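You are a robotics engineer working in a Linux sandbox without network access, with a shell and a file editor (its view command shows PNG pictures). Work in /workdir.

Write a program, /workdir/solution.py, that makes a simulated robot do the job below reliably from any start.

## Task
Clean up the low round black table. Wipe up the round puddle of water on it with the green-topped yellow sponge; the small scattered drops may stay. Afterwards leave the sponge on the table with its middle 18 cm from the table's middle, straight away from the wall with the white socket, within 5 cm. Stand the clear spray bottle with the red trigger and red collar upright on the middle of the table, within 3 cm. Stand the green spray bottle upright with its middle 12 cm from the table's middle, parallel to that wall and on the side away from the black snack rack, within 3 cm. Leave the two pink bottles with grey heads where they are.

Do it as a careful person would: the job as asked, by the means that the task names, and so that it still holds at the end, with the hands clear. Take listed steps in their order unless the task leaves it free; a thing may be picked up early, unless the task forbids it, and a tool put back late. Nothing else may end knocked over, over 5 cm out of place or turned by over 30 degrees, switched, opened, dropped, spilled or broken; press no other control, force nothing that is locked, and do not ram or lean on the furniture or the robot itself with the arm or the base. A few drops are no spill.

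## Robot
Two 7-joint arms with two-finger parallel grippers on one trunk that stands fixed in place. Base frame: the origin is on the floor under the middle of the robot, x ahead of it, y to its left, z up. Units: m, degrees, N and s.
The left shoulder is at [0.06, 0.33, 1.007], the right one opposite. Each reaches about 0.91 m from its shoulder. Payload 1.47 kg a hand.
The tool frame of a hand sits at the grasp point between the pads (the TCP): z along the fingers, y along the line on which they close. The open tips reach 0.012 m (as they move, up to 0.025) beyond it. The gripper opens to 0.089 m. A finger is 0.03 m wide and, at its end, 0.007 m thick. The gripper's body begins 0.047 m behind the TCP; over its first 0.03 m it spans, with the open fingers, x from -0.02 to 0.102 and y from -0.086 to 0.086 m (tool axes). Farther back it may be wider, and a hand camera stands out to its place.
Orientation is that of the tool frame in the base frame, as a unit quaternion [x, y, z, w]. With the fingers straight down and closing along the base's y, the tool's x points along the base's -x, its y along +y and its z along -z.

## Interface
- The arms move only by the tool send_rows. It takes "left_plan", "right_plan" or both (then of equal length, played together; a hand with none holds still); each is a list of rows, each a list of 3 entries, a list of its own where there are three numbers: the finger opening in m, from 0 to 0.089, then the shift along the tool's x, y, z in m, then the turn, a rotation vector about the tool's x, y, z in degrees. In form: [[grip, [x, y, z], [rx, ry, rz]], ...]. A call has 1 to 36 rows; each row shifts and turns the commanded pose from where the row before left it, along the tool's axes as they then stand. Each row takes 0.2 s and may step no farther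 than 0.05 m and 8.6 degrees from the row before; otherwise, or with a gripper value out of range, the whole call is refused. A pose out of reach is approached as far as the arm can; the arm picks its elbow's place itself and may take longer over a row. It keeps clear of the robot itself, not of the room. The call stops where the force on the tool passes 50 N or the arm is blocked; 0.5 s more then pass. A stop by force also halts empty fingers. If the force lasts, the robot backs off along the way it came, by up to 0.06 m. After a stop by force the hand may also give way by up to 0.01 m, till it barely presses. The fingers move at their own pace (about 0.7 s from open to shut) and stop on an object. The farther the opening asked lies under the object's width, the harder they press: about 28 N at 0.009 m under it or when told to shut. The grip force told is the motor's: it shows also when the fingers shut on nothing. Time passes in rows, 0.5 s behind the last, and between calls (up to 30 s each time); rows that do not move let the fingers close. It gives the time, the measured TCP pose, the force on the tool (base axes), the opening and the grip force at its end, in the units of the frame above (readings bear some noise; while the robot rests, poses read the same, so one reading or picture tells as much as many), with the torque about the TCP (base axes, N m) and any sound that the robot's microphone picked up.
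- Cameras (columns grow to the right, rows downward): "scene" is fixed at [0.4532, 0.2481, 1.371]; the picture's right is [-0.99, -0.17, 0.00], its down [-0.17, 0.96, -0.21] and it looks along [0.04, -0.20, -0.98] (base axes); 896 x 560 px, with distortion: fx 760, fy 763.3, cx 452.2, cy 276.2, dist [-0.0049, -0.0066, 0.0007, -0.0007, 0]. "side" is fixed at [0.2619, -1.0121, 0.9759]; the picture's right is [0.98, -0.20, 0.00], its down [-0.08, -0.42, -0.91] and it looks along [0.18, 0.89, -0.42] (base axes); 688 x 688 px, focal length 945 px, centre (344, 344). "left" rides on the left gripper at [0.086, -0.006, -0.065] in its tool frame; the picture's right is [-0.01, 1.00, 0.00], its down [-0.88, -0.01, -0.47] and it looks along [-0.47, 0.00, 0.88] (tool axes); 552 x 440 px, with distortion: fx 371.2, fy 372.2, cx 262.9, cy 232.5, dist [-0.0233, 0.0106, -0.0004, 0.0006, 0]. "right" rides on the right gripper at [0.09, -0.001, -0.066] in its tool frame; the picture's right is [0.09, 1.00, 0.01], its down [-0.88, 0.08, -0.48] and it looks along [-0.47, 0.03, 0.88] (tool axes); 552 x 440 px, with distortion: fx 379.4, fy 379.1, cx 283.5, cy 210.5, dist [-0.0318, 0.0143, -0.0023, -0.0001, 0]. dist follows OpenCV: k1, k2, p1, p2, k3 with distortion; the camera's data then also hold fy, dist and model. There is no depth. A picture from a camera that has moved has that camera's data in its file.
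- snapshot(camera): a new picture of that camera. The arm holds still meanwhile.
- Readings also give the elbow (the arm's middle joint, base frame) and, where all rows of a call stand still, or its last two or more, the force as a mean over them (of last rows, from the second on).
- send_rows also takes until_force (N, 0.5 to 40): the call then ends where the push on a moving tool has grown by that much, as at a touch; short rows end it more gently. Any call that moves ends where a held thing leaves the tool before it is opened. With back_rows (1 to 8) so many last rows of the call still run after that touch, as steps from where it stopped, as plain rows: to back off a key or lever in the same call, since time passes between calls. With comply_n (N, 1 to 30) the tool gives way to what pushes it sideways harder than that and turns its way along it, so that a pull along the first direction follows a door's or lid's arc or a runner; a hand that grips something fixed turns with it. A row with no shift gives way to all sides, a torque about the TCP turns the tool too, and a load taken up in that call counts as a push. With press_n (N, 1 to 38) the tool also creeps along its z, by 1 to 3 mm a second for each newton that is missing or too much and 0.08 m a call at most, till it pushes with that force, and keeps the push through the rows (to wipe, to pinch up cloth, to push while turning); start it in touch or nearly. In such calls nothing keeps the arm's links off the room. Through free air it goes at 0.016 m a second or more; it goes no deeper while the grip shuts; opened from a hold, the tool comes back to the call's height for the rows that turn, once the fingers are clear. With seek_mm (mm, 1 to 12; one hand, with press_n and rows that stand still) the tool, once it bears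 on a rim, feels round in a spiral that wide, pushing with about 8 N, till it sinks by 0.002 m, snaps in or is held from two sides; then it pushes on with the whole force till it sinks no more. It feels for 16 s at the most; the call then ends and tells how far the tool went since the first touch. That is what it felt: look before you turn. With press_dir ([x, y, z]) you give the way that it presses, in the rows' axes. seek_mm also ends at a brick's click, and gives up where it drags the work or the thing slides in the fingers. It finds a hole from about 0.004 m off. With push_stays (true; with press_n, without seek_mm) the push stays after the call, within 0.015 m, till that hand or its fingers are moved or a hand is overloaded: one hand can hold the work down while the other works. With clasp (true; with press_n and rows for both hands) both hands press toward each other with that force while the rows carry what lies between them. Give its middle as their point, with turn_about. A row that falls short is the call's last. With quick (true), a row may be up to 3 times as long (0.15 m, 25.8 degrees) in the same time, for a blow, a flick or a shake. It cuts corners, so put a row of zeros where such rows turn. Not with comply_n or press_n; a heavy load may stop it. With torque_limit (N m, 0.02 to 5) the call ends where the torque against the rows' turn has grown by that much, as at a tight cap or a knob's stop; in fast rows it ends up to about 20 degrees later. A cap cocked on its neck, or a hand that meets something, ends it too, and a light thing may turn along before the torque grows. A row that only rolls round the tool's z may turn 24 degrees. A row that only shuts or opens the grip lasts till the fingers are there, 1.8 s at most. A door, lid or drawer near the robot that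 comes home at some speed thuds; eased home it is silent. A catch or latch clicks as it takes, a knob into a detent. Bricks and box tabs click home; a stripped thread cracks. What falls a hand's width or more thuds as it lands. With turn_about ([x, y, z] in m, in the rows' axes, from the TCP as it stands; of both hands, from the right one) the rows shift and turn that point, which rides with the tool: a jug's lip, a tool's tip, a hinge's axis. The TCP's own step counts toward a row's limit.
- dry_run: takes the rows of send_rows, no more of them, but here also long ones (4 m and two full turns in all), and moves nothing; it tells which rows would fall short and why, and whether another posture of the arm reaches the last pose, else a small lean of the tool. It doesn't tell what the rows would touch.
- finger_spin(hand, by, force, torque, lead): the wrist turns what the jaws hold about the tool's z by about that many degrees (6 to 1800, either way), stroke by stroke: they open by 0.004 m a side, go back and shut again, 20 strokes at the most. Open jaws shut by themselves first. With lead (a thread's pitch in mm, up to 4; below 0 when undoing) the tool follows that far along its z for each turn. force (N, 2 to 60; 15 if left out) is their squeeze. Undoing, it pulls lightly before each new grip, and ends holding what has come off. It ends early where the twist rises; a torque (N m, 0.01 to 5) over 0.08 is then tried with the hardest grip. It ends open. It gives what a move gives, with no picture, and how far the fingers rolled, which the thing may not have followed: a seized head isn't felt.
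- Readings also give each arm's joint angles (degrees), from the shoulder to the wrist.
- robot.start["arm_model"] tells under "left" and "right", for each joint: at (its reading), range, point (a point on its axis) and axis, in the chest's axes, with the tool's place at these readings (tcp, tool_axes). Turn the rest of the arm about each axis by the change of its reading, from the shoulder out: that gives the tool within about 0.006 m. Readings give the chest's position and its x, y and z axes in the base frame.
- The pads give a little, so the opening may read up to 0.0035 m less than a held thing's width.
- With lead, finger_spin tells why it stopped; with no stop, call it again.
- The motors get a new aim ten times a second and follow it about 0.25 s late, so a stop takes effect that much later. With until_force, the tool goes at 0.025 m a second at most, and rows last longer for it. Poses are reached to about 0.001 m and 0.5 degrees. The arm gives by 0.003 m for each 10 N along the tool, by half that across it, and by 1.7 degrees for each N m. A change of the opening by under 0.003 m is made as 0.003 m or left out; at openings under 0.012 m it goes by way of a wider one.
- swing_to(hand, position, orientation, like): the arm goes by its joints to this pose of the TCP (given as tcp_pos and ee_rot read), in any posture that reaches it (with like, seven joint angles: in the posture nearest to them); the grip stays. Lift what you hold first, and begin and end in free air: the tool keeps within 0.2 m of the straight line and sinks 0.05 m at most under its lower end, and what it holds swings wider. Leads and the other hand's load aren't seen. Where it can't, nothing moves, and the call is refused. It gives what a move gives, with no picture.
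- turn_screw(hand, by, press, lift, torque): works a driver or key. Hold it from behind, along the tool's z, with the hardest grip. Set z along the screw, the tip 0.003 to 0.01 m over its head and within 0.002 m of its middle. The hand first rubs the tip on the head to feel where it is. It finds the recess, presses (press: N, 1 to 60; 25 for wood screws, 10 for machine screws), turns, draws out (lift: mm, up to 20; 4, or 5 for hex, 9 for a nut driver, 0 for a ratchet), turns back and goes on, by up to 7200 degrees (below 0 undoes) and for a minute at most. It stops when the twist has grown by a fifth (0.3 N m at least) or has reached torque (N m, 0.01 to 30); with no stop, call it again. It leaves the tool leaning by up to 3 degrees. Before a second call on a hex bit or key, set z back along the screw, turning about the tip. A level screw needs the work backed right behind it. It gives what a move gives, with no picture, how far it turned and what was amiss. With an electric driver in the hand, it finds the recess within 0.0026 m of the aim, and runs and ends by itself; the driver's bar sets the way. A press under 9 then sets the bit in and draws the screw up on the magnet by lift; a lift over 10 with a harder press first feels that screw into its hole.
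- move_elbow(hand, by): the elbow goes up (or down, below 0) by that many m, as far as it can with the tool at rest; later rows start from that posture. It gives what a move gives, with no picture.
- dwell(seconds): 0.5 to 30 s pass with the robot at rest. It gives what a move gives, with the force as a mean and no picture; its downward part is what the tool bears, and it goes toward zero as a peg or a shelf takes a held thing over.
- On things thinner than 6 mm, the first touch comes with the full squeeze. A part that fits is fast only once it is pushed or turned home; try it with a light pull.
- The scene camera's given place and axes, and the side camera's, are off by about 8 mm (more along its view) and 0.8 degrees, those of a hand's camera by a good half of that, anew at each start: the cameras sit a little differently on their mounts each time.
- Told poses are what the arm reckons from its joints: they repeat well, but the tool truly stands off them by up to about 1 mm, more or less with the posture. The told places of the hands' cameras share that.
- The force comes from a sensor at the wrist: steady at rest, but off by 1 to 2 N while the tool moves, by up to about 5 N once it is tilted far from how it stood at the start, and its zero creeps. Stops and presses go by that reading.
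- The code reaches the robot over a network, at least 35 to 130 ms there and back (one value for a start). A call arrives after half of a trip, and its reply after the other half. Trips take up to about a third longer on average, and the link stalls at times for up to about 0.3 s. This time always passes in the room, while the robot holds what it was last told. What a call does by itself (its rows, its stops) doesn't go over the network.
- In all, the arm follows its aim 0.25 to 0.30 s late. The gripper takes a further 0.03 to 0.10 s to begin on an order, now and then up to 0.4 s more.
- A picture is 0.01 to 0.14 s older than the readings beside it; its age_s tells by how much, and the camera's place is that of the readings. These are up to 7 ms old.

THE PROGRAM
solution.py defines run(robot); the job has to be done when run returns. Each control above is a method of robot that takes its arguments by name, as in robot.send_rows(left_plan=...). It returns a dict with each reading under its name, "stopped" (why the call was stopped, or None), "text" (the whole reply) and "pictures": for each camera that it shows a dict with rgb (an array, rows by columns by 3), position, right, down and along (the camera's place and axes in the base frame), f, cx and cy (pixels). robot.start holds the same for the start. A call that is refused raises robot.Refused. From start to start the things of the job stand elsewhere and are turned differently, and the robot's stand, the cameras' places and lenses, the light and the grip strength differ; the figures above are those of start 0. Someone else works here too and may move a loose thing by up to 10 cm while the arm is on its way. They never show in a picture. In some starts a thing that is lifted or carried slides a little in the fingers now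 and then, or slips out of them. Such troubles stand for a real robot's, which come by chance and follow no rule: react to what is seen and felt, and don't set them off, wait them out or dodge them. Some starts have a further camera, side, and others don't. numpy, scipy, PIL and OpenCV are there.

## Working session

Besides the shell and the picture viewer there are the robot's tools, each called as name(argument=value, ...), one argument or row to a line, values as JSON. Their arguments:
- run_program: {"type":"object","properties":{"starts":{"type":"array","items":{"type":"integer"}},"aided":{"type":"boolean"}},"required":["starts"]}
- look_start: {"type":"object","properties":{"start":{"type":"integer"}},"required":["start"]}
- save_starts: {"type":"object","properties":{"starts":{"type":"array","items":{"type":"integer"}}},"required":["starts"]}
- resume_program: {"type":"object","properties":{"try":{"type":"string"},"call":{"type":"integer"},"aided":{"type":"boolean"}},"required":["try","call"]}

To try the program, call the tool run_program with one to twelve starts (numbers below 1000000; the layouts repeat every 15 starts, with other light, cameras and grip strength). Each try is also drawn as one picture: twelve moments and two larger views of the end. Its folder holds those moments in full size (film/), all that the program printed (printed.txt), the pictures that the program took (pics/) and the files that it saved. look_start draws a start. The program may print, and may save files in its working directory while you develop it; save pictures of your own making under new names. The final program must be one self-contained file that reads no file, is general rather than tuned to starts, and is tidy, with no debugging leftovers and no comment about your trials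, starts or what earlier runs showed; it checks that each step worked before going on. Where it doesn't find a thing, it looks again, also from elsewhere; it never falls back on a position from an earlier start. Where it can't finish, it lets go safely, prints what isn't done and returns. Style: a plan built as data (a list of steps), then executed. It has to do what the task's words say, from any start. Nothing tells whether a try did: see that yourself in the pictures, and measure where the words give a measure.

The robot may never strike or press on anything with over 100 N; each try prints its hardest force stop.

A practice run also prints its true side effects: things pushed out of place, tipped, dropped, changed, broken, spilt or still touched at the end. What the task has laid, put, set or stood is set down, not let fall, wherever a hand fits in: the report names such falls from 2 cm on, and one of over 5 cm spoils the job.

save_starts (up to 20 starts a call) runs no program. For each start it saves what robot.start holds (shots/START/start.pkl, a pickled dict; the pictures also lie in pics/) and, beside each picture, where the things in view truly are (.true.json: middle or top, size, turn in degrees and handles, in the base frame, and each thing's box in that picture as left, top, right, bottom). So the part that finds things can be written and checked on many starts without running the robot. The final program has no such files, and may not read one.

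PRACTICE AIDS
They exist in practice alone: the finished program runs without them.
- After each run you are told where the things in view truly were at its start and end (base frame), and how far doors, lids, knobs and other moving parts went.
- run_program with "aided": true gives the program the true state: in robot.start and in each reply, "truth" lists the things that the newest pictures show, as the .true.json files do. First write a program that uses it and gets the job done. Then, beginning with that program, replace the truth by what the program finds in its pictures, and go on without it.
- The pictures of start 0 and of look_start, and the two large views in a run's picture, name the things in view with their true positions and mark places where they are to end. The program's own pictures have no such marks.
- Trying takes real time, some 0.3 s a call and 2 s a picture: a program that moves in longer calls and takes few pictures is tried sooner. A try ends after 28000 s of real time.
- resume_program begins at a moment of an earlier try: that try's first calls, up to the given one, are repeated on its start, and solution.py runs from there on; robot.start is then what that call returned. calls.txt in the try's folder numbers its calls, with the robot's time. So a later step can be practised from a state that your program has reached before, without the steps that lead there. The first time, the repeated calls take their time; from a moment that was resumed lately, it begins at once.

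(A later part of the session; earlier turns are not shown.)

```bash
cd /workdir/dev && wc -l *.py && cat c_job.py
```

```text
   688 a_see.py
   178 b_body.py
    15 brief.py
     8 build.py
   623 c_job.py
     9 chk.py
    20 common.py
    31 cover.py
     7 edit.py
    24 ev.py
  1472 final_v1.py
    12 geo.py
    22 held.py
     8 ik.py
  1493 lib.py
   134 p1.py
    51 replay.py
     3 score.py
    10 strip.py
    24 t1.py
    37 t2.py
    40 t3.py
     6 t4.py
     9 t5.py
     8 t6.py
    10 t7.py
    12 t8.py
    37 y_drill.py
    48 z_debug.py
  5039 total


# ---------------------------------------------------------------------- knowing what stands where

TRAVEL_HEIGHT = 0.30  # of an empty hand above the table, well over the bottles


class Workplace:
    """What is known of the table and the room, and the looks and free moves that it rests on."""

    def __init__(self, robot):
        self.robot = robot
        readings = dict(robot.start)
        self.arms = [Arm(robot, hand, readings) for hand in HANDS]
        self.mounts, self.whites = {}, {}
        self.table = self.wall = self.rack_side = self.puddle = None
        self.wet = None  # what is left of the puddle's area
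        self.known = {kind: [] for kind in KINDS}

    def things(self, but=None):
        return [thing for kind in KINDS if kind is not but for thing in self.known[kind]]

    def other(self, arm):
        return self.arms[1 - self.arms.index(arm)]

    def way_over(self, arm, pose):
        """The path of an empty hand: straight up, then across to above the pose."""
        z = self.table.middle[2] + TRAVEL_HEIGHT
        return [at_height(p, max(z, p[2])) for p in (arm.pose, pose)]

    def off_wall(self, pose, gap=0.15):
        return self.wall is None or self.wall.gap(pose[:3]) > gap

    def park(self, arm):
        """Take an empty hand off to its side, out of the other's way and the camera's view."""
        if arm.parked:
            return
        options = []
        for swing, reach, turn in product(range(30, 91, 10), (0.3, 0.35), range(-90, 91, 30)):
            x, y, _ = arm.shoulder + reach * heading(arm.side * swing)
            pose = np.array([x, y, self.table.middle[2] + 0.34, arm.yaw + turn, 0])
            if self.off_wall(pose):
                crowding = max(0, self.table.radius + 0.2 - apart(pose, self.table.middle))
                cost = 10 * crowding + swing / 100 + abs(turn) / 200 + arm.strain(pose) - 6 * reach
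                options.append((cost, self.way_over(arm, pose)))
        for _, path in sorted(options, key=COST)[:25]:
            if arm.can_follow(path):
                arm.move(path)
                break
        else:
            arm.move(self.way_over(arm, arm.pose))
        arm.parked = True

    def stand_by(self):
        """Park both arms in a posture from which they reach well."""
        for arm in self.arms:
            self.park(arm)
        for arm in self.arms:
            if self.off_wall(arm.pose, 0.19):
                arm.unwind()

    def view(self, camera, picture=None):
        view = View(camera, picture or self.robot.snapshot(camera=camera)["pictures"][camera])
        view.remount(self.mounts.get(camera, np.zeros(6)))
        limbs = [solid for arm in self.arms for solid in arm.solids(camera)]
        view.free = view.uncovered([PLATFORM, *limbs], 2)
        if self.mounts:
            self.colour(view)
        return view

    def colour(self, view):
        """Name a view's colours; the drops on the table serve as white."""
        white = find_drops(view, self.table)[1]
        if white is not None:
            self.whites[view.name] = white
        view.name_colours(self.whites.get(view.name, np.percentile(view.grey, 97)), self.table)

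    def look_at(self, arm, target, facing, lean=0, height=0.36):
        """A hand's picture of a spot on the table, taken about toward `facing`, as a list."""
        back = (height + 0.06) * np.tan(np.radians(28 + 0.8 * lean)) - 0.09
        options = []
        for turn, nearer in product(range(-240, 241, 15), (0, 0.06, 0.12, 0.18)):
            place = target + height * UP - back * heading(arm.yaw + turn)
            place += nearer * heading(bearing(arm.shoulder - place))
            pose = np.r_[place, arm.yaw + turn, lean]
            if self.off_wall(pose) and apart(pose, self.table.middle) < self.table.radius + 0.1:
                cost = abs(wrap(pose[3] - facing)) / 30 + abs(turn) / 300 + 6 * nearer
                options.append((cost + arm.strain(pose), self.way_over(arm, pose)))
        for cost, path in sorted(options, key=COST)[:25]:
            if cost < np.inf and arm.can_follow(path):
                arm.go(path)
                return [self.view(arm.hand)]
        return []

    def survey(self):
        """Find the table, the wall with the socket, the rack, the things and the puddle."""
        views = [self.view(name, picture) for name, picture in self.robot.start["pictures"].items()
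                 if name in ("scene", *HANDS)]
        for arm in self.arms:
            arm.go([at_height(arm.pose, max(arm.pose[2], arm.shoulder[2] - 0.28))])
        views += [self.view(hand) for hand in HANDS]
        self.table = find_table(views) or find_table(views + [self.view("scene")])
        if self.table is None:
            raise Setback("the table is not in sight")
        self.wall = next(iter(find_walls(views, self.table)), None)
        for arm in self.arms:
            self.park(arm)
        views = [view for view in views if view.name in HANDS]
        for veer in (0, 50, -50):
            scene = self.view("scene")
            for arm in self.arms:
                self.wall = next(iter(find_walls([scene, *views], self.table)), None)
                outward = bearing(self.table.middle - arm.shoulder)
                facing = (self.wall.facing if self.wall else outward) + veer
                target = self.table.middle + 0.14 * heading(facing + 45 * arm.side)
                views += self.look_at(arm, target, facing, lean=22)
                views += self.look_at(arm, self.table.middle, outward + 90 * arm.side + veer)
                self.park(arm)
            try:
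                return self.interpret(views)
            except Setback as setback:
                print(f"Looking again: {setback}.")
        raise Setback("the survey stays incomplete")

    def interpret(self, hand_views):
        """Work out what stands where from the hands' pictures and a new one of the scene."""
        scene = self.view("scene")
        views = [scene, *hand_views]
        z, self.mounts = calibrate(views, self.table)
        for view in views:
            view.remount(self.mounts.get(view.name, np.zeros(6)))
        self.table = measure_rim(views, Table(np.r_[self.table.middle[:2], z]))
        for view in views:
            self.colour(view)
        self.update(hand_views)
        earlier = self.things()  # a thing may have been moved since the hands' pictures
        self.update([scene])
        for kind in KINDS:
            self.seek(kind)
        self.wall = max(find_walls(views, self.table), default=None,
                        key=lambda wall: socket_likeness(views, self.table, wall, self.things()))
        if self.wall is None:
            raise Setback("the wall is not in sight")
        self.rack_side = find_rack_side(views, self.table, self.wall)
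        if self.rack_side is None:
            raise Setback("the snack rack is not in sight")
        self.puddle = find_puddle(views, self.table, earlier + self.things())
        if self.puddle is None:
            raise Setback("the puddle is not in sight")
        self.wet = self.puddle.area

    def update(self, views, but=None):
        for kind in KINDS:
            if views and kind is not but:
                alone = [view.without(self.things(but=kind)) for view in views]
                self.known[kind] = find_things(alone, self.table, kind, self.known[kind])

    def overview(self):
        """Look at the whole table with both hands out of the way, and closer at what is unclear."""
        for arm in self.arms:
            self.park(arm)
        scene = self.view("scene")
        self.update([scene])
        for thing in self.things(but=PINK_BOTTLE):
            if not confirmed([scene], thing):
                print('unclear', thing.kind.name, thing.conf) #DEBUG
                self.look_closer(thing.foot)

    def look_closer(self, spot):
        arm = min(self.arms, key=lambda arm: apart(arm.shoulder, spot))
        self.park(self.other(arm))
        self.update(self.look_at(arm, spot, bearing(spot - arm.shoulder), height=0.42))
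        self.park(arm)

    def seek(self, kind):
        """While a thing of this kind is missing, look over the table's parts with the hands."""
        for direction in (180, -120, 120, -60, 60, 0):
            if len(self.known[kind]) < kind.count:
                print('seek', kind.name) #DEBUG
                self.look_closer(self.table.middle + 0.2 * heading(direction))

    def locate(self, kind):
        self.seek(kind)
        if not self.known[kind]:
            raise Setback(f"the {kind.name} is not to be seen standing on the table")
        return self.known[kind][0]


# ------------------------------------------------------------------------------ handling things

CARRY_HEIGHT = 0.04  # of a carried thing's foot above the table
IN_PLACE = (np.zeros(3),)


@dataclass(frozen=True, eq=False)
class Grip:
    """How an arm holds a thing: the TCP in the thing's axes, and the tool's turn against it."""
    arm: Arm
    thing: Thing
    offset: np.ndarray
    twist: float
    lean: float

    @classmethod
    def of(cls, arm, pose, thing):
        offset = (pose[:3] - thing.foot) @ turned(thing.yaw)
        return cls(arm, thing, offset, thing.yaw - pose[3], pose[4])

    def closed(self):
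        """The grip once the fingers have turned the thing into line with them."""
        return replace(self, twist=self.twist - wrap(self.twist, 180))

    def pose(self, foot, yaw):
        """The tool's pose that stands the thing upright on this spot."""
        return np.r_[foot + turned(yaw + self.twist) @ self.offset, yaw, self.lean]

    def carried(self, pose):
        """The thing as it hangs in the tool at this pose."""
        yaw = pose[3] + self.twist
        return replace(self.thing, foot=pose[:3] - turned(yaw) @ self.offset, yaw=yaw)


class Handler:
    """Picks things up from above, carries them just over the table and sets them down.

    A destination is a list of (spot, cost) choices; `strokes` are level shifts about the spot,
    along and across the hand's heading, that have to be possible there.
    """

    def __init__(self, place):
        self.place = place
        self.grip = None
        self.reserved = {}  # by kind: the spot where it is to end

    def has(self, kind):
        return self.grip is not None and self.grip.thing.kind is kind

    def clearance(self, poses, others, opening, grip=None):
        """The least gap between the hand, with the load of a grip, and these things or the wall."""
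        gap = min(0.05, *(self.place.wall.gap(pose[:3]) - 0.11 for pose in poses))
        boxes = hand_boxes(opening)[:, :, None]
        for pose, other in product(poses, others):
            if apart(pose, other.foot) < 0.33:
                points = other.placed(other.kind.surface)
                local = (points - pose[:3]) @ tool_axes(pose)
                outside = np.maximum(np.maximum(boxes[:, 0] - local, local - boxes[:, 1]), 0)
                gap = min(gap, np.linalg.norm(outside, axis=2).min())
                if grip:
                    gap = min(gap, grip.carried(pose).distance(points) - 0.002)
        return gap

    def awkwardness(self, grip, poses, loaded):
        """A cost for working at these poses; infinite where it cannot be done."""
        strain = max(grip.arm.strain(pose) for pose in poses)
        if strain == np.inf:
            return strain
        kind = grip.thing.kind
        gap = self.clearance(poses, self.place.things(but=kind), kind.opening, loaded and grip)
        return strain + 80 * max(0, 0.035 - gap) if gap > 0.006 else np.inf

    def grasps(self, thing):
        """The ways to take hold of a thing, as (cost, grip, pose)."""
        kind, options = thing.kind, []
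        for arm, (lean, shift, skew), flip in product(self.place.arms, kind.holds, (-180, 0, 180)):
            yaw = arm.yaw + wrap(thing.yaw + skew - arm.yaw, 180) + flip
            pose = np.r_[thing.placed(np.array([shift, 0, kind.grip_height])), yaw, lean]
            grip = Grip.of(arm, pose, thing)
            cost = (abs(lean) / 25 + 40 * abs(shift) + abs(skew) / 8 + abs(yaw - arm.yaw) / 400
                    + apart(pose, arm.pose) + self.awkwardness(grip, [pose], loaded=False))
            cost += BIAS(kind, lean, shift, skew) #DEBUG
            if cost < np.inf:
                options.append((cost, grip, pose))
        return sorted(options, key=COST)[:60]

    def endings(self, grip, start, spots, strokes):
        """The ways to bring a held thing to one of the spots, as (cost, poses there)."""
        kind, options = grip.thing.kind, []
        to_come = [replace(thing, foot=self.reserved[thing.kind])
                   for thing in self.place.things(but=kind) if thing.kind in self.reserved]
        for (spot, cost), turn in product(spots, (0, 20, -20, 45, -45, 70, -70, 100, -100)):
            yaw = start[3] + turn
            poses = [grip.pose(spot + turned(yaw) @ stroke, yaw) for stroke in strokes]
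            cost += abs(turn) / 200 + self.awkwardness(grip, poses, loaded=True)
            if cost < np.inf:
                options.append((cost - 25 * self.clearance(poses[:1], to_come, 0, grip), poses))
        return options

    def route(self, grip, start, end):
        """A clear path at carrying height from above one pose to above another, or None."""
        table, kind = self.place.table, grip.thing.kind
        others = self.place.things(but=kind)
        end = raised(end, CARRY_HEIGHT)
        start = at_height(start, end[2])
        needed = min(0.025, self.clearance([start, end], others, kind.grip_width, grip) - 0.003)
        vias = level_grid(table.middle, table.radius, 0.05).reshape(-1, 3)
        vias = vias[apart(vias, table.middle) < table.radius - 0.07]
        vias = vias[np.argsort(apart(vias, start) + apart(vias, end))[:30]]
        paths = [[start, end]] + [[start, np.r_[via[:2], pose[2:]], end]
                                  for via in vias for pose in (start, end)]
        for path in paths:
            if all(grip.arm.strain(pose) < np.inf
                   and self.clearance([pose], others, kind.grip_width, grip) >= needed
                   for pose in subdivide(path, 0.015, 8)):
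                return path
        return None

    def choose_grasp(self, thing, spots, strokes):
        """The easiest (grip, pose) from which the thing can be brought to a spot, or None."""
        options = [(cost + more, grip, pose, poses) for cost, grip, pose in self.grasps(thing)
                   for more, poses in self.endings(grip.closed(), pose, spots, strokes)]
        failures = dict.fromkeys((grip for _, grip, _, _ in options), 0)
        for _, grip, pose, poses in sorted(options, key=COST):
            if failures[grip] >= 4:
                continue
            descent = [raised(pose, z) for z in np.arange(0, 0.2, 0.02)]
            gap = self.clearance(descent, self.place.things(but=thing.kind), thing.kind.opening)
            route = gap > 0.006 and self.route(grip.closed(), pose, poses[0])
            approach = [*self.place.way_over(grip.arm, pose), pose]
            if route and grip.arm.can_follow(approach + route + poses):
                print('grasp', grip.arm.hand, pose.round(3), '->', poses[0].round(3), 'twist', round(wrap(grip.twist)), 'cost', round(_, 2), 'fails', sum(failures.values())) #DEBUG
                return grip, pose
            failures[grip] += 1
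        return None

    def pick(self, kind, spots, strokes=IN_PLACE):
        """Take hold of a thing so that it can reach a spot; False if no hand can do that."""
        place = self.place
        if self.has(kind):
            return True
        self.put_down()
        thing = place.locate(kind)
        place.stand_by()
        choice = self.choose_grasp(thing, spots, strokes)
        if choice is None:
            return False
        grip, pose = choice
        grip.arm.opening = kind.opening
        grip.arm.move(place.way_over(grip.arm, pose))
        self.close_in(grip)
        self.lift()
        return True

    def close_in(self, grip):
        """Go down on the thing, looking on the way whether it is still there, and grip it."""
        place, arm, thing = self.place, grip.arm, grip.thing
        kind = thing.kind
        moved = Setback(f"the {kind.name} is no longer where it was seen")
        for height, pace in ((0.06, {"step": 0.025}), (0.0, {"step": 0.005, "until_force": 6})):
            place.update([place.view("scene"), place.view(arm.hand)])
            seen = next(iter(place.known[kind]), None)
            if seen is None or apart(seen.foot, thing.foot) > 0.012:
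                raise moved
            turn = wrap(seen.yaw - grip.twist - arm.yaw, 180)
            if abs(turn) > 12:
                raise moved
            pose = grip.pose(seen.foot, arm.yaw + turn)
            if self.awkwardness(grip, [pose], loaded=False) == np.inf:
                raise Setback(f"there is no room for the hand at the {kind.name}")
            arm.move([at_height(pose, arm.pose[2]), raised(pose, height)], **pace)
        _, last = fit([place.view(arm.hand)], seen, NUDGES[:3])
        print('last look', (last.foot - seen.foot).round(4), round(last.yaw - seen.yaw, 1)) #DEBUG
        TRUTH(seen) #DEBUG
        if apart(last.foot, seen.foot) > 0.012:
            raise moved
        arm.set_opening(kind.grip_width + 0.004, gently=True)
        arm.set_opening(kind.squeeze * seen.scale)
        self.grip = grip.closed()
        self.feel_grip()

    def feel_grip(self):
        arm, kind = self.grip.arm, self.grip.thing.kind
        misfit = abs(arm.read("gripper_width") / kind.grip_width - 1)
        if misfit > 0.4 or arm.read("grip_force") < 2.5:
            raise Setback(f"the {kind.name} is not between the fingers")

    def check_grip(self):
        self.place.view(self.grip.arm.hand); TRUTH(self.grip.carried(self.grip.arm.pose)) #DEBUG
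        self.feel_grip()
        self.place.known[self.grip.thing.kind] = [self.grip.carried(self.grip.arm.pose)]

    def lift(self):
        arm = self.grip.arm
        arm.move([raised(arm.pose, CARRY_HEIGHT)], step=0.008)
        self.check_grip()

    def carry(self, spots, strokes=IN_PLACE):
        """Bring the held thing over the best of the spots; gives the poses there, or None."""
        grip, arm = self.grip, self.grip.arm
        self.place.update([self.place.view("scene")], but=grip.thing.kind)
        for _, poses in sorted(self.endings(grip, arm.pose, spots, strokes), key=COST)[:15]:
            route = self.route(grip, arm.pose, poses[0])
            if route and arm.can_follow(route + poses):
                arm.move(route, step=0.015, turn=5)
                self.check_grip()
                return poses
        return None

    def touch_down(self):
        """Lower the held thing gently till the table stops it twice at one height."""
        arm = self.grip.arm
        lowest = at_height(arm.pose, self.place.table.middle[2] + self.grip.offset[2] - 0.012)
        for _ in range(6):
            before = arm.pose[2]
            stopped = arm.go([lowest], step=0.002, until_force=2.5)
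            self.feel_grip()
            if stopped and before - arm.pose[2] < 0.0015:
                return
        raise Setback(f"the table is not felt under the {self.grip.thing.kind.name}")

    def let_go(self):
        """Open the fingers and draw the hand straight up."""
        grip, self.grip = self.grip, None
        arm, thing = grip.arm, grip.carried(grip.arm.pose)
        foot = np.r_[thing.foot[:2], self.place.table.middle[2]]
        self.place.known[thing.kind] = [replace(thing, foot=foot)]
        arm.set_opening(thing.kind.grip_width + 0.008)
        arm.set_opening(thing.kind.opening)
        arm.move([raised(arm.pose, 0.05)], step=0.0125)
        arm.move(self.place.way_over(arm, arm.pose)[:1])
        self.place.update([self.place.view("scene"), self.place.view(arm.hand)])

    def put_down(self):
        """Set down whatever is held, where it is."""
        if self.grip:
            try:
                self.feel_grip()
                self.touch_down()
            except Setback as setback:
                print(f"Letting go: {setback}.")
            self.let_go()

    def bring(self, kind, spots):
        """Set a thing down on one of the spots; False if there is no way to."""
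        if self.pick(kind, spots) and self.carry(spots):
            self.put_down()
            return True
        return False

    def free_spots(self, kind, cost_of):
        """The cheapest few spots on the table with room about them."""
        table = self.place.table
        spots = level_grid(table.middle, table.radius, 0.03).reshape(-1, 3)
        spots = spots[apart(spots, table.middle) < table.radius - 0.08]
        for other in self.place.things(but=kind):
            spots = spots[apart(spots, other.foot) > 0.12]
        return sorted(((spot, cost_of(spot)) for spot in spots), key=itemgetter(1))[:6]

    def hand_over(self, kind, goal):
        """Set a thing down on its way to a goal, where both hands reach it."""
        def cost_of(spot):
            reach = max(apart(spot, arm.shoulder) for arm in self.place.arms)
            return 10 * reach + 8 * apart(spot, goal)
        return self.bring(kind, self.free_spots(kind, cost_of))

    def make_room(self, kind, goal):
        """Shift a thing of the job that crowds this one or its goal; False if none does."""
        needed = np.array([goal, self.place.locate(kind).foot])
        crowding = [(apart(needed, thing.foot).min(), thing)
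                    for thing in self.place.things(but=kind)
                    if apart(thing.foot, self.reserved.get(thing.kind, thing.foot)) > 0.03]
        gap, thing = min(crowding, key=COST, default=(np.inf, None))
        if gap > 0.15:
            return False

        def cost_of(spot):
            return 5 * apart(spot, thing.foot) + 30 * max(0, 0.2 - apart(needed, spot).min())
        return self.bring(thing.kind, self.free_spots(thing.kind, cost_of))

    def open_way(self, kind, goal):
        """Change what keeps a thing from being brought to its goal."""
        self.put_down()
        if not (self.make_room(kind, goal) or self.hand_over(kind, goal)):
            raise Setback(f"no hand can take the {kind.name} there")


# -------------------------------------------------------------------------------------- the plan

ATTEMPTS = 10  # at one step


@dataclass(frozen=True)
class Wipe:
    """Wipe up the puddle; the tool stays in the hand for the next step."""
    title: str
    tool: Kind
    press: float  # N

    def holds(self, place, handler):
        return place.wet.sum() < 0.015 * place.puddle.area.sum()

    def perform(self, place, handler):
        middle, radius = place.puddle.circle(place.wet)
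        spots, strokes = [(middle, 0)], self.strokes(radius)
        poses = handler.pick(self.tool, spots, strokes) and handler.carry(spots, strokes)
        if poses:
            self.rub(handler, poses)
            place.wet = self.inspect(place, handler)
            print('WET' if place.wet.any() else 'wet', place.wet.sum(), 'of', place.puddle.area.sum()) #DEBUG
        else:
            handler.open_way(self.tool, middle)

    @staticmethod
    def strokes(radius):
        """Three overlapping lanes, the middle one first, that carry the sponge past every edge."""
        along, across = max(0.03, radius - 0.01), max(0.012, radius - 0.016)
        return [np.array([along * x, across * y, 0])
                for x, y in ((1, 0), (-1, 0), (-0.7, 1), (0.7, 1), (0.7, -1), (-0.7, -1), (0, 0))]

    def rub(self, handler, poses):
        arm = handler.grip.arm
        handler.touch_down()
        stopped = arm.go([at_height(pose, arm.pose[2]) for pose in poses[1:]], step=0.013,
                         press_n=self.press, press_dir=(-UP @ arm.axes).tolist())
        if stopped:
            raise Setback(f"the wiping was cut short: {stopped}")
        handler.lift()

    def inspect(self, place, handler):
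        """Take the tool aside and see what water is left."""
        arm, table = handler.grip.arm, place.table
        middle, _ = place.puddle.circle(place.puddle.area)
        sight = np.linspace(middle, place.robot.start["pictures"]["scene"]["position"], 40)
        spots = []
        for spot in middle + 0.17 * heading(np.arange(0, 360, 20)):
            wrist = spot + (WRIST_HEIGHT + self.tool.grip_height) * UP
            limb = np.r_[np.linspace(spot, wrist, 8), np.linspace(wrist, arm.read("elbow"), 12)]
            if apart(spot, table.middle) < table.radius - 0.05:
                spots.append((spot, -25 * cKDTree(sight).query(limb)[0].min()))
        views = []
        for attempt in range(3):
            handler.carry(spots)
            spots = [(spot, cost) for spot, cost in spots if apart(spot, arm.pose) > 0.1]
            views.append(place.view("scene"))
            if attempt:
                helper = place.other(arm)
                views += place.look_at(helper, middle, bearing(middle - helper.shoulder), lean=10)
                place.park(helper)
            wet = water_left(views, table, place.things(), place.puddle)
            if wet is not None:
                return wet
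        raise Setback("the wiped spot cannot be seen")


@dataclass(frozen=True)
class Put:
    """Stand a thing at so far from the table's middle, away from the wall and from the rack."""
    title: str
    kind: Kind
    within: float
    from_wall: float = 0.0
    from_rack: float = 0.0

    def goal(self, place):
        facing = place.wall.facing
        return (place.table.middle - self.from_wall * heading(facing)
                - self.from_rack * heading(facing + 90 * place.rack_side))

    def holds(self, place, handler):
        misses = [apart(thing.foot, self.goal(place)) for thing in place.known[self.kind]]
        return not handler.has(self.kind) and min(misses, default=np.inf) < 0.65 * self.within

    def perform(self, place, handler):
        if not place.known[self.kind]:
            handler.put_down()
            place.locate(self.kind)
            return
        goal = self.goal(place)
        nearer = [0.35 * self.within * heading(bearing(arm.shoulder - goal)) for arm in place.arms]
        spots = [(goal, 0)] + [(goal + shift, 1) for shift in nearer]
        if not handler.bring(self.kind, spots):
            handler.open_way(self.kind, goal)


def build_plan():
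    return [
        Wipe("wipe up the puddle with the sponge", SPONGE, press=5.0),
        Put("leave the sponge 18 cm from the middle, away from the wall",
            SPONGE, within=0.05, from_wall=0.18),
        Put("stand the clear spray bottle on the middle", CLEAR_BOTTLE, within=0.03),
        Put("stand the green spray bottle 12 cm from the middle, away from the rack",
            GREEN_BOTTLE, within=0.03, from_rack=0.12),
    ]


def execute(plan, place, handler):
    """Work at the first step that does not hold, till all are seen to hold with the hands clear."""
    handler.reserved = {step.kind: step.goal(place) for step in plan if isinstance(step, Put)}
    attempts = Counter()
    while True:
        if handler.grip is None:
            with suppress(Setback, place.robot.Refused):
                place.overview()
        step = next((step for step in plan if not step.holds(place, handler)), None)
        if step is None:
            return
        attempts[step] += 1
        if attempts[step] > ATTEMPTS:
            raise Setback(f"'{step.title}' does not succeed")
        try:
            step.perform(place, handler)
        except (Setback, place.robot.Refused) as setback:
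            print(f"Setback in '{step.title}': {setback}.")
            with suppress(Setback, place.robot.Refused):
                handler.put_down()


def run(robot):
    place = Workplace(robot)
    handler = Handler(place)
    plan = build_plan()
    globals()['PLACE'] = place #DEBUG
    try:
        place.survey()
        if SURVEY_ONLY: return #DEBUG
        PRELUDE(place, handler) #DEBUG
        execute(plan, place, handler)
    except (Setback, robot.Refused) as setback:
        print(f"Giving up: {setback}.")
        with suppress(Setback, robot.Refused):
            handler.put_down()
    for step in plan:
        done = place.wet is not None and step.holds(place, handler)
        print(f"{'Done' if done else 'NOT done'}: {step.title}.")
```

```bash
cd /workdir/dev && cat b_body.py
```

```text
# ------------------------------------------------------------------------------------- the robot

PLATFORM = block((-0.2, 0.175), (-0.46, 0.46), (0.67, 0.75))
PEDESTAL = (lathe((0, 0.1), (0.7, 0.1)), lathe((0, 0.26), (0.1, 0.18)))


def hand_boxes(opening):
    """The hand as boxes (low and high corner) in the tool frame, the fingers first."""
    half = opening / 2
    return np.array([
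        [(-0.016, half, -0.047), (0.016, half + 0.02, 0.022)],
        [(-0.016, -half - 0.02, -0.047), (0.016, -half, 0.022)],
        [(-0.02, -half - 0.042, -0.11), (0.02, half + 0.042, -0.04)],  # finger links
        [(-0.04, -0.055, -0.2), (0.04, 0.055, -0.06)],  # body
        [(-0.065, -0.025, -0.14), (0.09, 0.025, -0.07)],  # brackets
        [(0.07, -0.025, -0.095), (0.112, 0.025, -0.047)],  # camera
        [(-0.11, -0.11, -0.3), (0.11, 0.11, -0.198)],  # wrist
    ])


def finger_solids(opening):
    """The tapering fingers in the tool frame; their tips come forward as they close."""
    tip = 0.027 - 1.65 * opening ** 2
    sections = ((0.011, 0.009, tip), (0.017, 0.014, tip - 0.02), (0.017, 0.03, -0.047))
    return [np.vstack([block((-wide, wide), side * (opening / 2 + np.array([0, thick])), (z,))
                       for wide, thick, z in sections]) for side in (1, -1)]


BALL = np.vstack([lathe((-0.7, 0.7), (0, 1), (0.7, 0.7), sides=8), UP, -UP])
WRIST_HEIGHT, WRIST_OFFSET = 0.247, 0.076  # the wrist's place behind and beside the TCP
ARM_SPAN = 0.634  # from shoulder to wrist, stretched


def tool_axes(pose):
    """A pose is x, y, z, yaw, lean; at lean 0 the fingers point down, the camera toward yaw."""
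    return turned(pose[3], -pose[4]) * [-1, 1, -1]


def raised(pose, by):
    return pose + [0, 0, by, 0, 0]


def at_height(pose, z):
    return raised(pose, z - pose[2])


def subdivide(path, step, turn):
    """The poses along a path, without its first, no more than a step and a turn apart."""
    poses = []
    for a, b in zip(path, path[1:]):
        count = max(np.linalg.norm(b[:3] - a[:3]) / step, np.linalg.norm(b[3:] - a[3:]) / turn)
        poses += list(np.linspace(a, b, int(count) + 2)[1:])
    return poses


class Arm:
    """One arm. Both arms share `readings`, the robot's latest reply."""

    def __init__(self, robot, hand, readings):
        self.robot, self.hand, self.readings = robot, hand, readings
        self.model = robot.start["arm_model"][hand]
        self.side = 1 if hand == "left" else -1
        self.shoulder = self.joints()[0][0]
        self.opening = min(self.read("gripper_width"), 0.089)
        self.yaw = bearing(self.axes[:, 1]) - 90  # counts whole turns too
        self.parked = False

    def read(self, name):
        return self.readings[f"{self.hand}_{name}"]

    @property
    def axes(self):
        return Rotation.from_quat(self.read("ee_rot")).as_matrix()

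    @property
    def pose(self):
        _, across, fingers = self.axes.T
        yaw = self.yaw + wrap(bearing(across) - 90 - self.yaw)
        return np.r_[self.read("tcp_pos"), yaw, bearing([-fingers[2], fingers @ heading(yaw)])]

    def joints(self):
        """A point on each joint's axis, and the axes."""
        points, axes = np.array(self.model["point"]), np.array(self.model["axis"])
        for i, angle in enumerate(np.subtract(self.read("joint angles"), self.model["at"])):
            turn = Rotation.from_rotvec(axes[i] * angle, degrees=True)
            points[i:] = turn.apply(points[i:] - points[i]) + points[i]
            axes[i:] = turn.apply(axes[i:])
        return points + self.readings["chest position"], axes

    def solids(self, camera):
        """Convex solids that cover this arm in a camera's picture."""
        tcp, opening = self.pose[:3], self.read("gripper_width")
        if camera == self.hand:
            return [tcp + finger @ self.axes.T for finger in finger_solids(opening)]
        hand = [tcp + block(*(box + [[-0.005], [0.005]]).T) @ self.axes.T
                for box in hand_boxes(opening)[:-1]]
        (shoulder, _, upper, elbow, wrist, _, _), axes = self.joints()
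        bend, width = wrist + 0.2 * self.side * axes[4], 0.06 * axes[3]
        links = [(0.07, shoulder - 0.27 * UP, shoulder), (0.09, shoulder, upper),
                 (0.06, elbow - width, elbow + width, bend - width, bend + width),
                 (0.07, bend, wrist), (0.06, wrist, tcp - WRIST_HEIGHT * self.axes[:, 2])]
        return hand + [np.vstack([end + radius * BALL for end in ends]) for radius, *ends in links]

    def strain(self, pose):
        """A cost for a stretched, cramped or twisted arm; infinite out of reach."""
        fingers = tool_axes(pose)[:, 2]
        link = pose[:3] - WRIST_HEIGHT * fingers - self.shoulder
        along = link @ fingers
        span = np.hypot(along, np.linalg.norm(link - along * fingers) - WRIST_OFFSET)
        if span > ARM_SPAN:
            return np.inf
        swing = bearing(pose[:3] - self.shoulder) - bearing(self.read("tcp_pos") - self.shoulder)
        last_joint = self.read("joint angles")[6] + self.side * (pose[3] - self.yaw - wrap(swing))
        return (max(0, span - ARM_SPAN + 0.02) * 40 + max(0, 0.27 - np.hypot(*link[:2])) * 15
                + max(0, abs(last_joint) - 150) / 40)

    def rows(self, path, step, turn):
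        """The rows that lead from the present pose along a path."""
        place, axes, rows = self.pose[:3], self.axes, []
        for pose in subdivide([self.pose, *path], step, turn):
            spin = Rotation.from_matrix(axes.T @ tool_axes(pose)).as_rotvec(degrees=True)
            rows.append([self.opening, ((pose[:3] - place) @ axes).tolist(), spin.tolist()])
            place, axes = pose[:3], tool_axes(pose)
        return rows

    def rest(self, count):
        return [[self.opening, [0, 0, 0], [0, 0, 0]]] * count

    def send(self, rows, **options):
        """Play rows; gives why they were stopped, or None."""
        self.parked = False
        for first in range(0, len(rows), 36):
            plan = {f"{self.hand}_plan": rows[first:first + 36]}
            self.readings.update(self.robot.send_rows(**plan, **options))
            if self.readings["stopped"]:
                break
        self.yaw = self.pose[3]
        return self.readings["stopped"]

    def can_follow(self, path):
        try:
            reply = self.robot.dry_run(**{f"{self.hand}_plan": self.rows(path, 0.2, 60)})
        except self.robot.Refused:
            return False
        return "fall short" not in reply["text"]

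    def go(self, path, step=0.04, turn=7.0, **options):
        """Follow a path and come to rest; gives why the arm was stopped, or None."""
        rows = self.rows(path, step, turn) + self.rest(2)
        self.yaw = path[-1][3]
        return self.send(rows, **options)

    def move(self, path, step=0.04, turn=7.0, **options):
        """Follow a path to its end."""
        stopped = self.go(path, step, turn, **options)
        miss = self.pose - path[-1]
        if stopped or np.linalg.norm(miss[:3]) > 0.012 or np.linalg.norm(miss[3:]) > 5:
            raise Setback(f"the {self.hand} arm did not get there: {stopped or 'out of reach'}")

    def unwind(self):
        """Turn the hand on the spot so that the arm's rolling joints stand in mid-range."""
        _, pitch, _, elbow, forearm, _, last = self.read("joint angles")
        if max(abs(forearm), abs(last)) > 40:
            place = self.pose[:3]
            outward = float(bearing(place - self.shoulder))
            orientation = Rotation.from_matrix(tool_axes([*place, outward + 180, 0])).as_quat()
            with suppress(self.robot.Refused):
                self.readings.update(self.robot.swing_to(
                    hand=self.hand, position=place.tolist(), orientation=orientation.tolist(),
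                    like=[-self.side * outward, pitch, 0, elbow, 0, 0, 0]))
            self.yaw = self.pose[3]

    def set_opening(self, opening, gently=False):
        stages = np.linspace(self.opening, opening, 8)[1:-1] if gently else []
        self.opening = float(opening)
        self.send([[float(stage), [0, 0, 0], [0, 0, 0]] for stage in stages] + self.rest(3))
```

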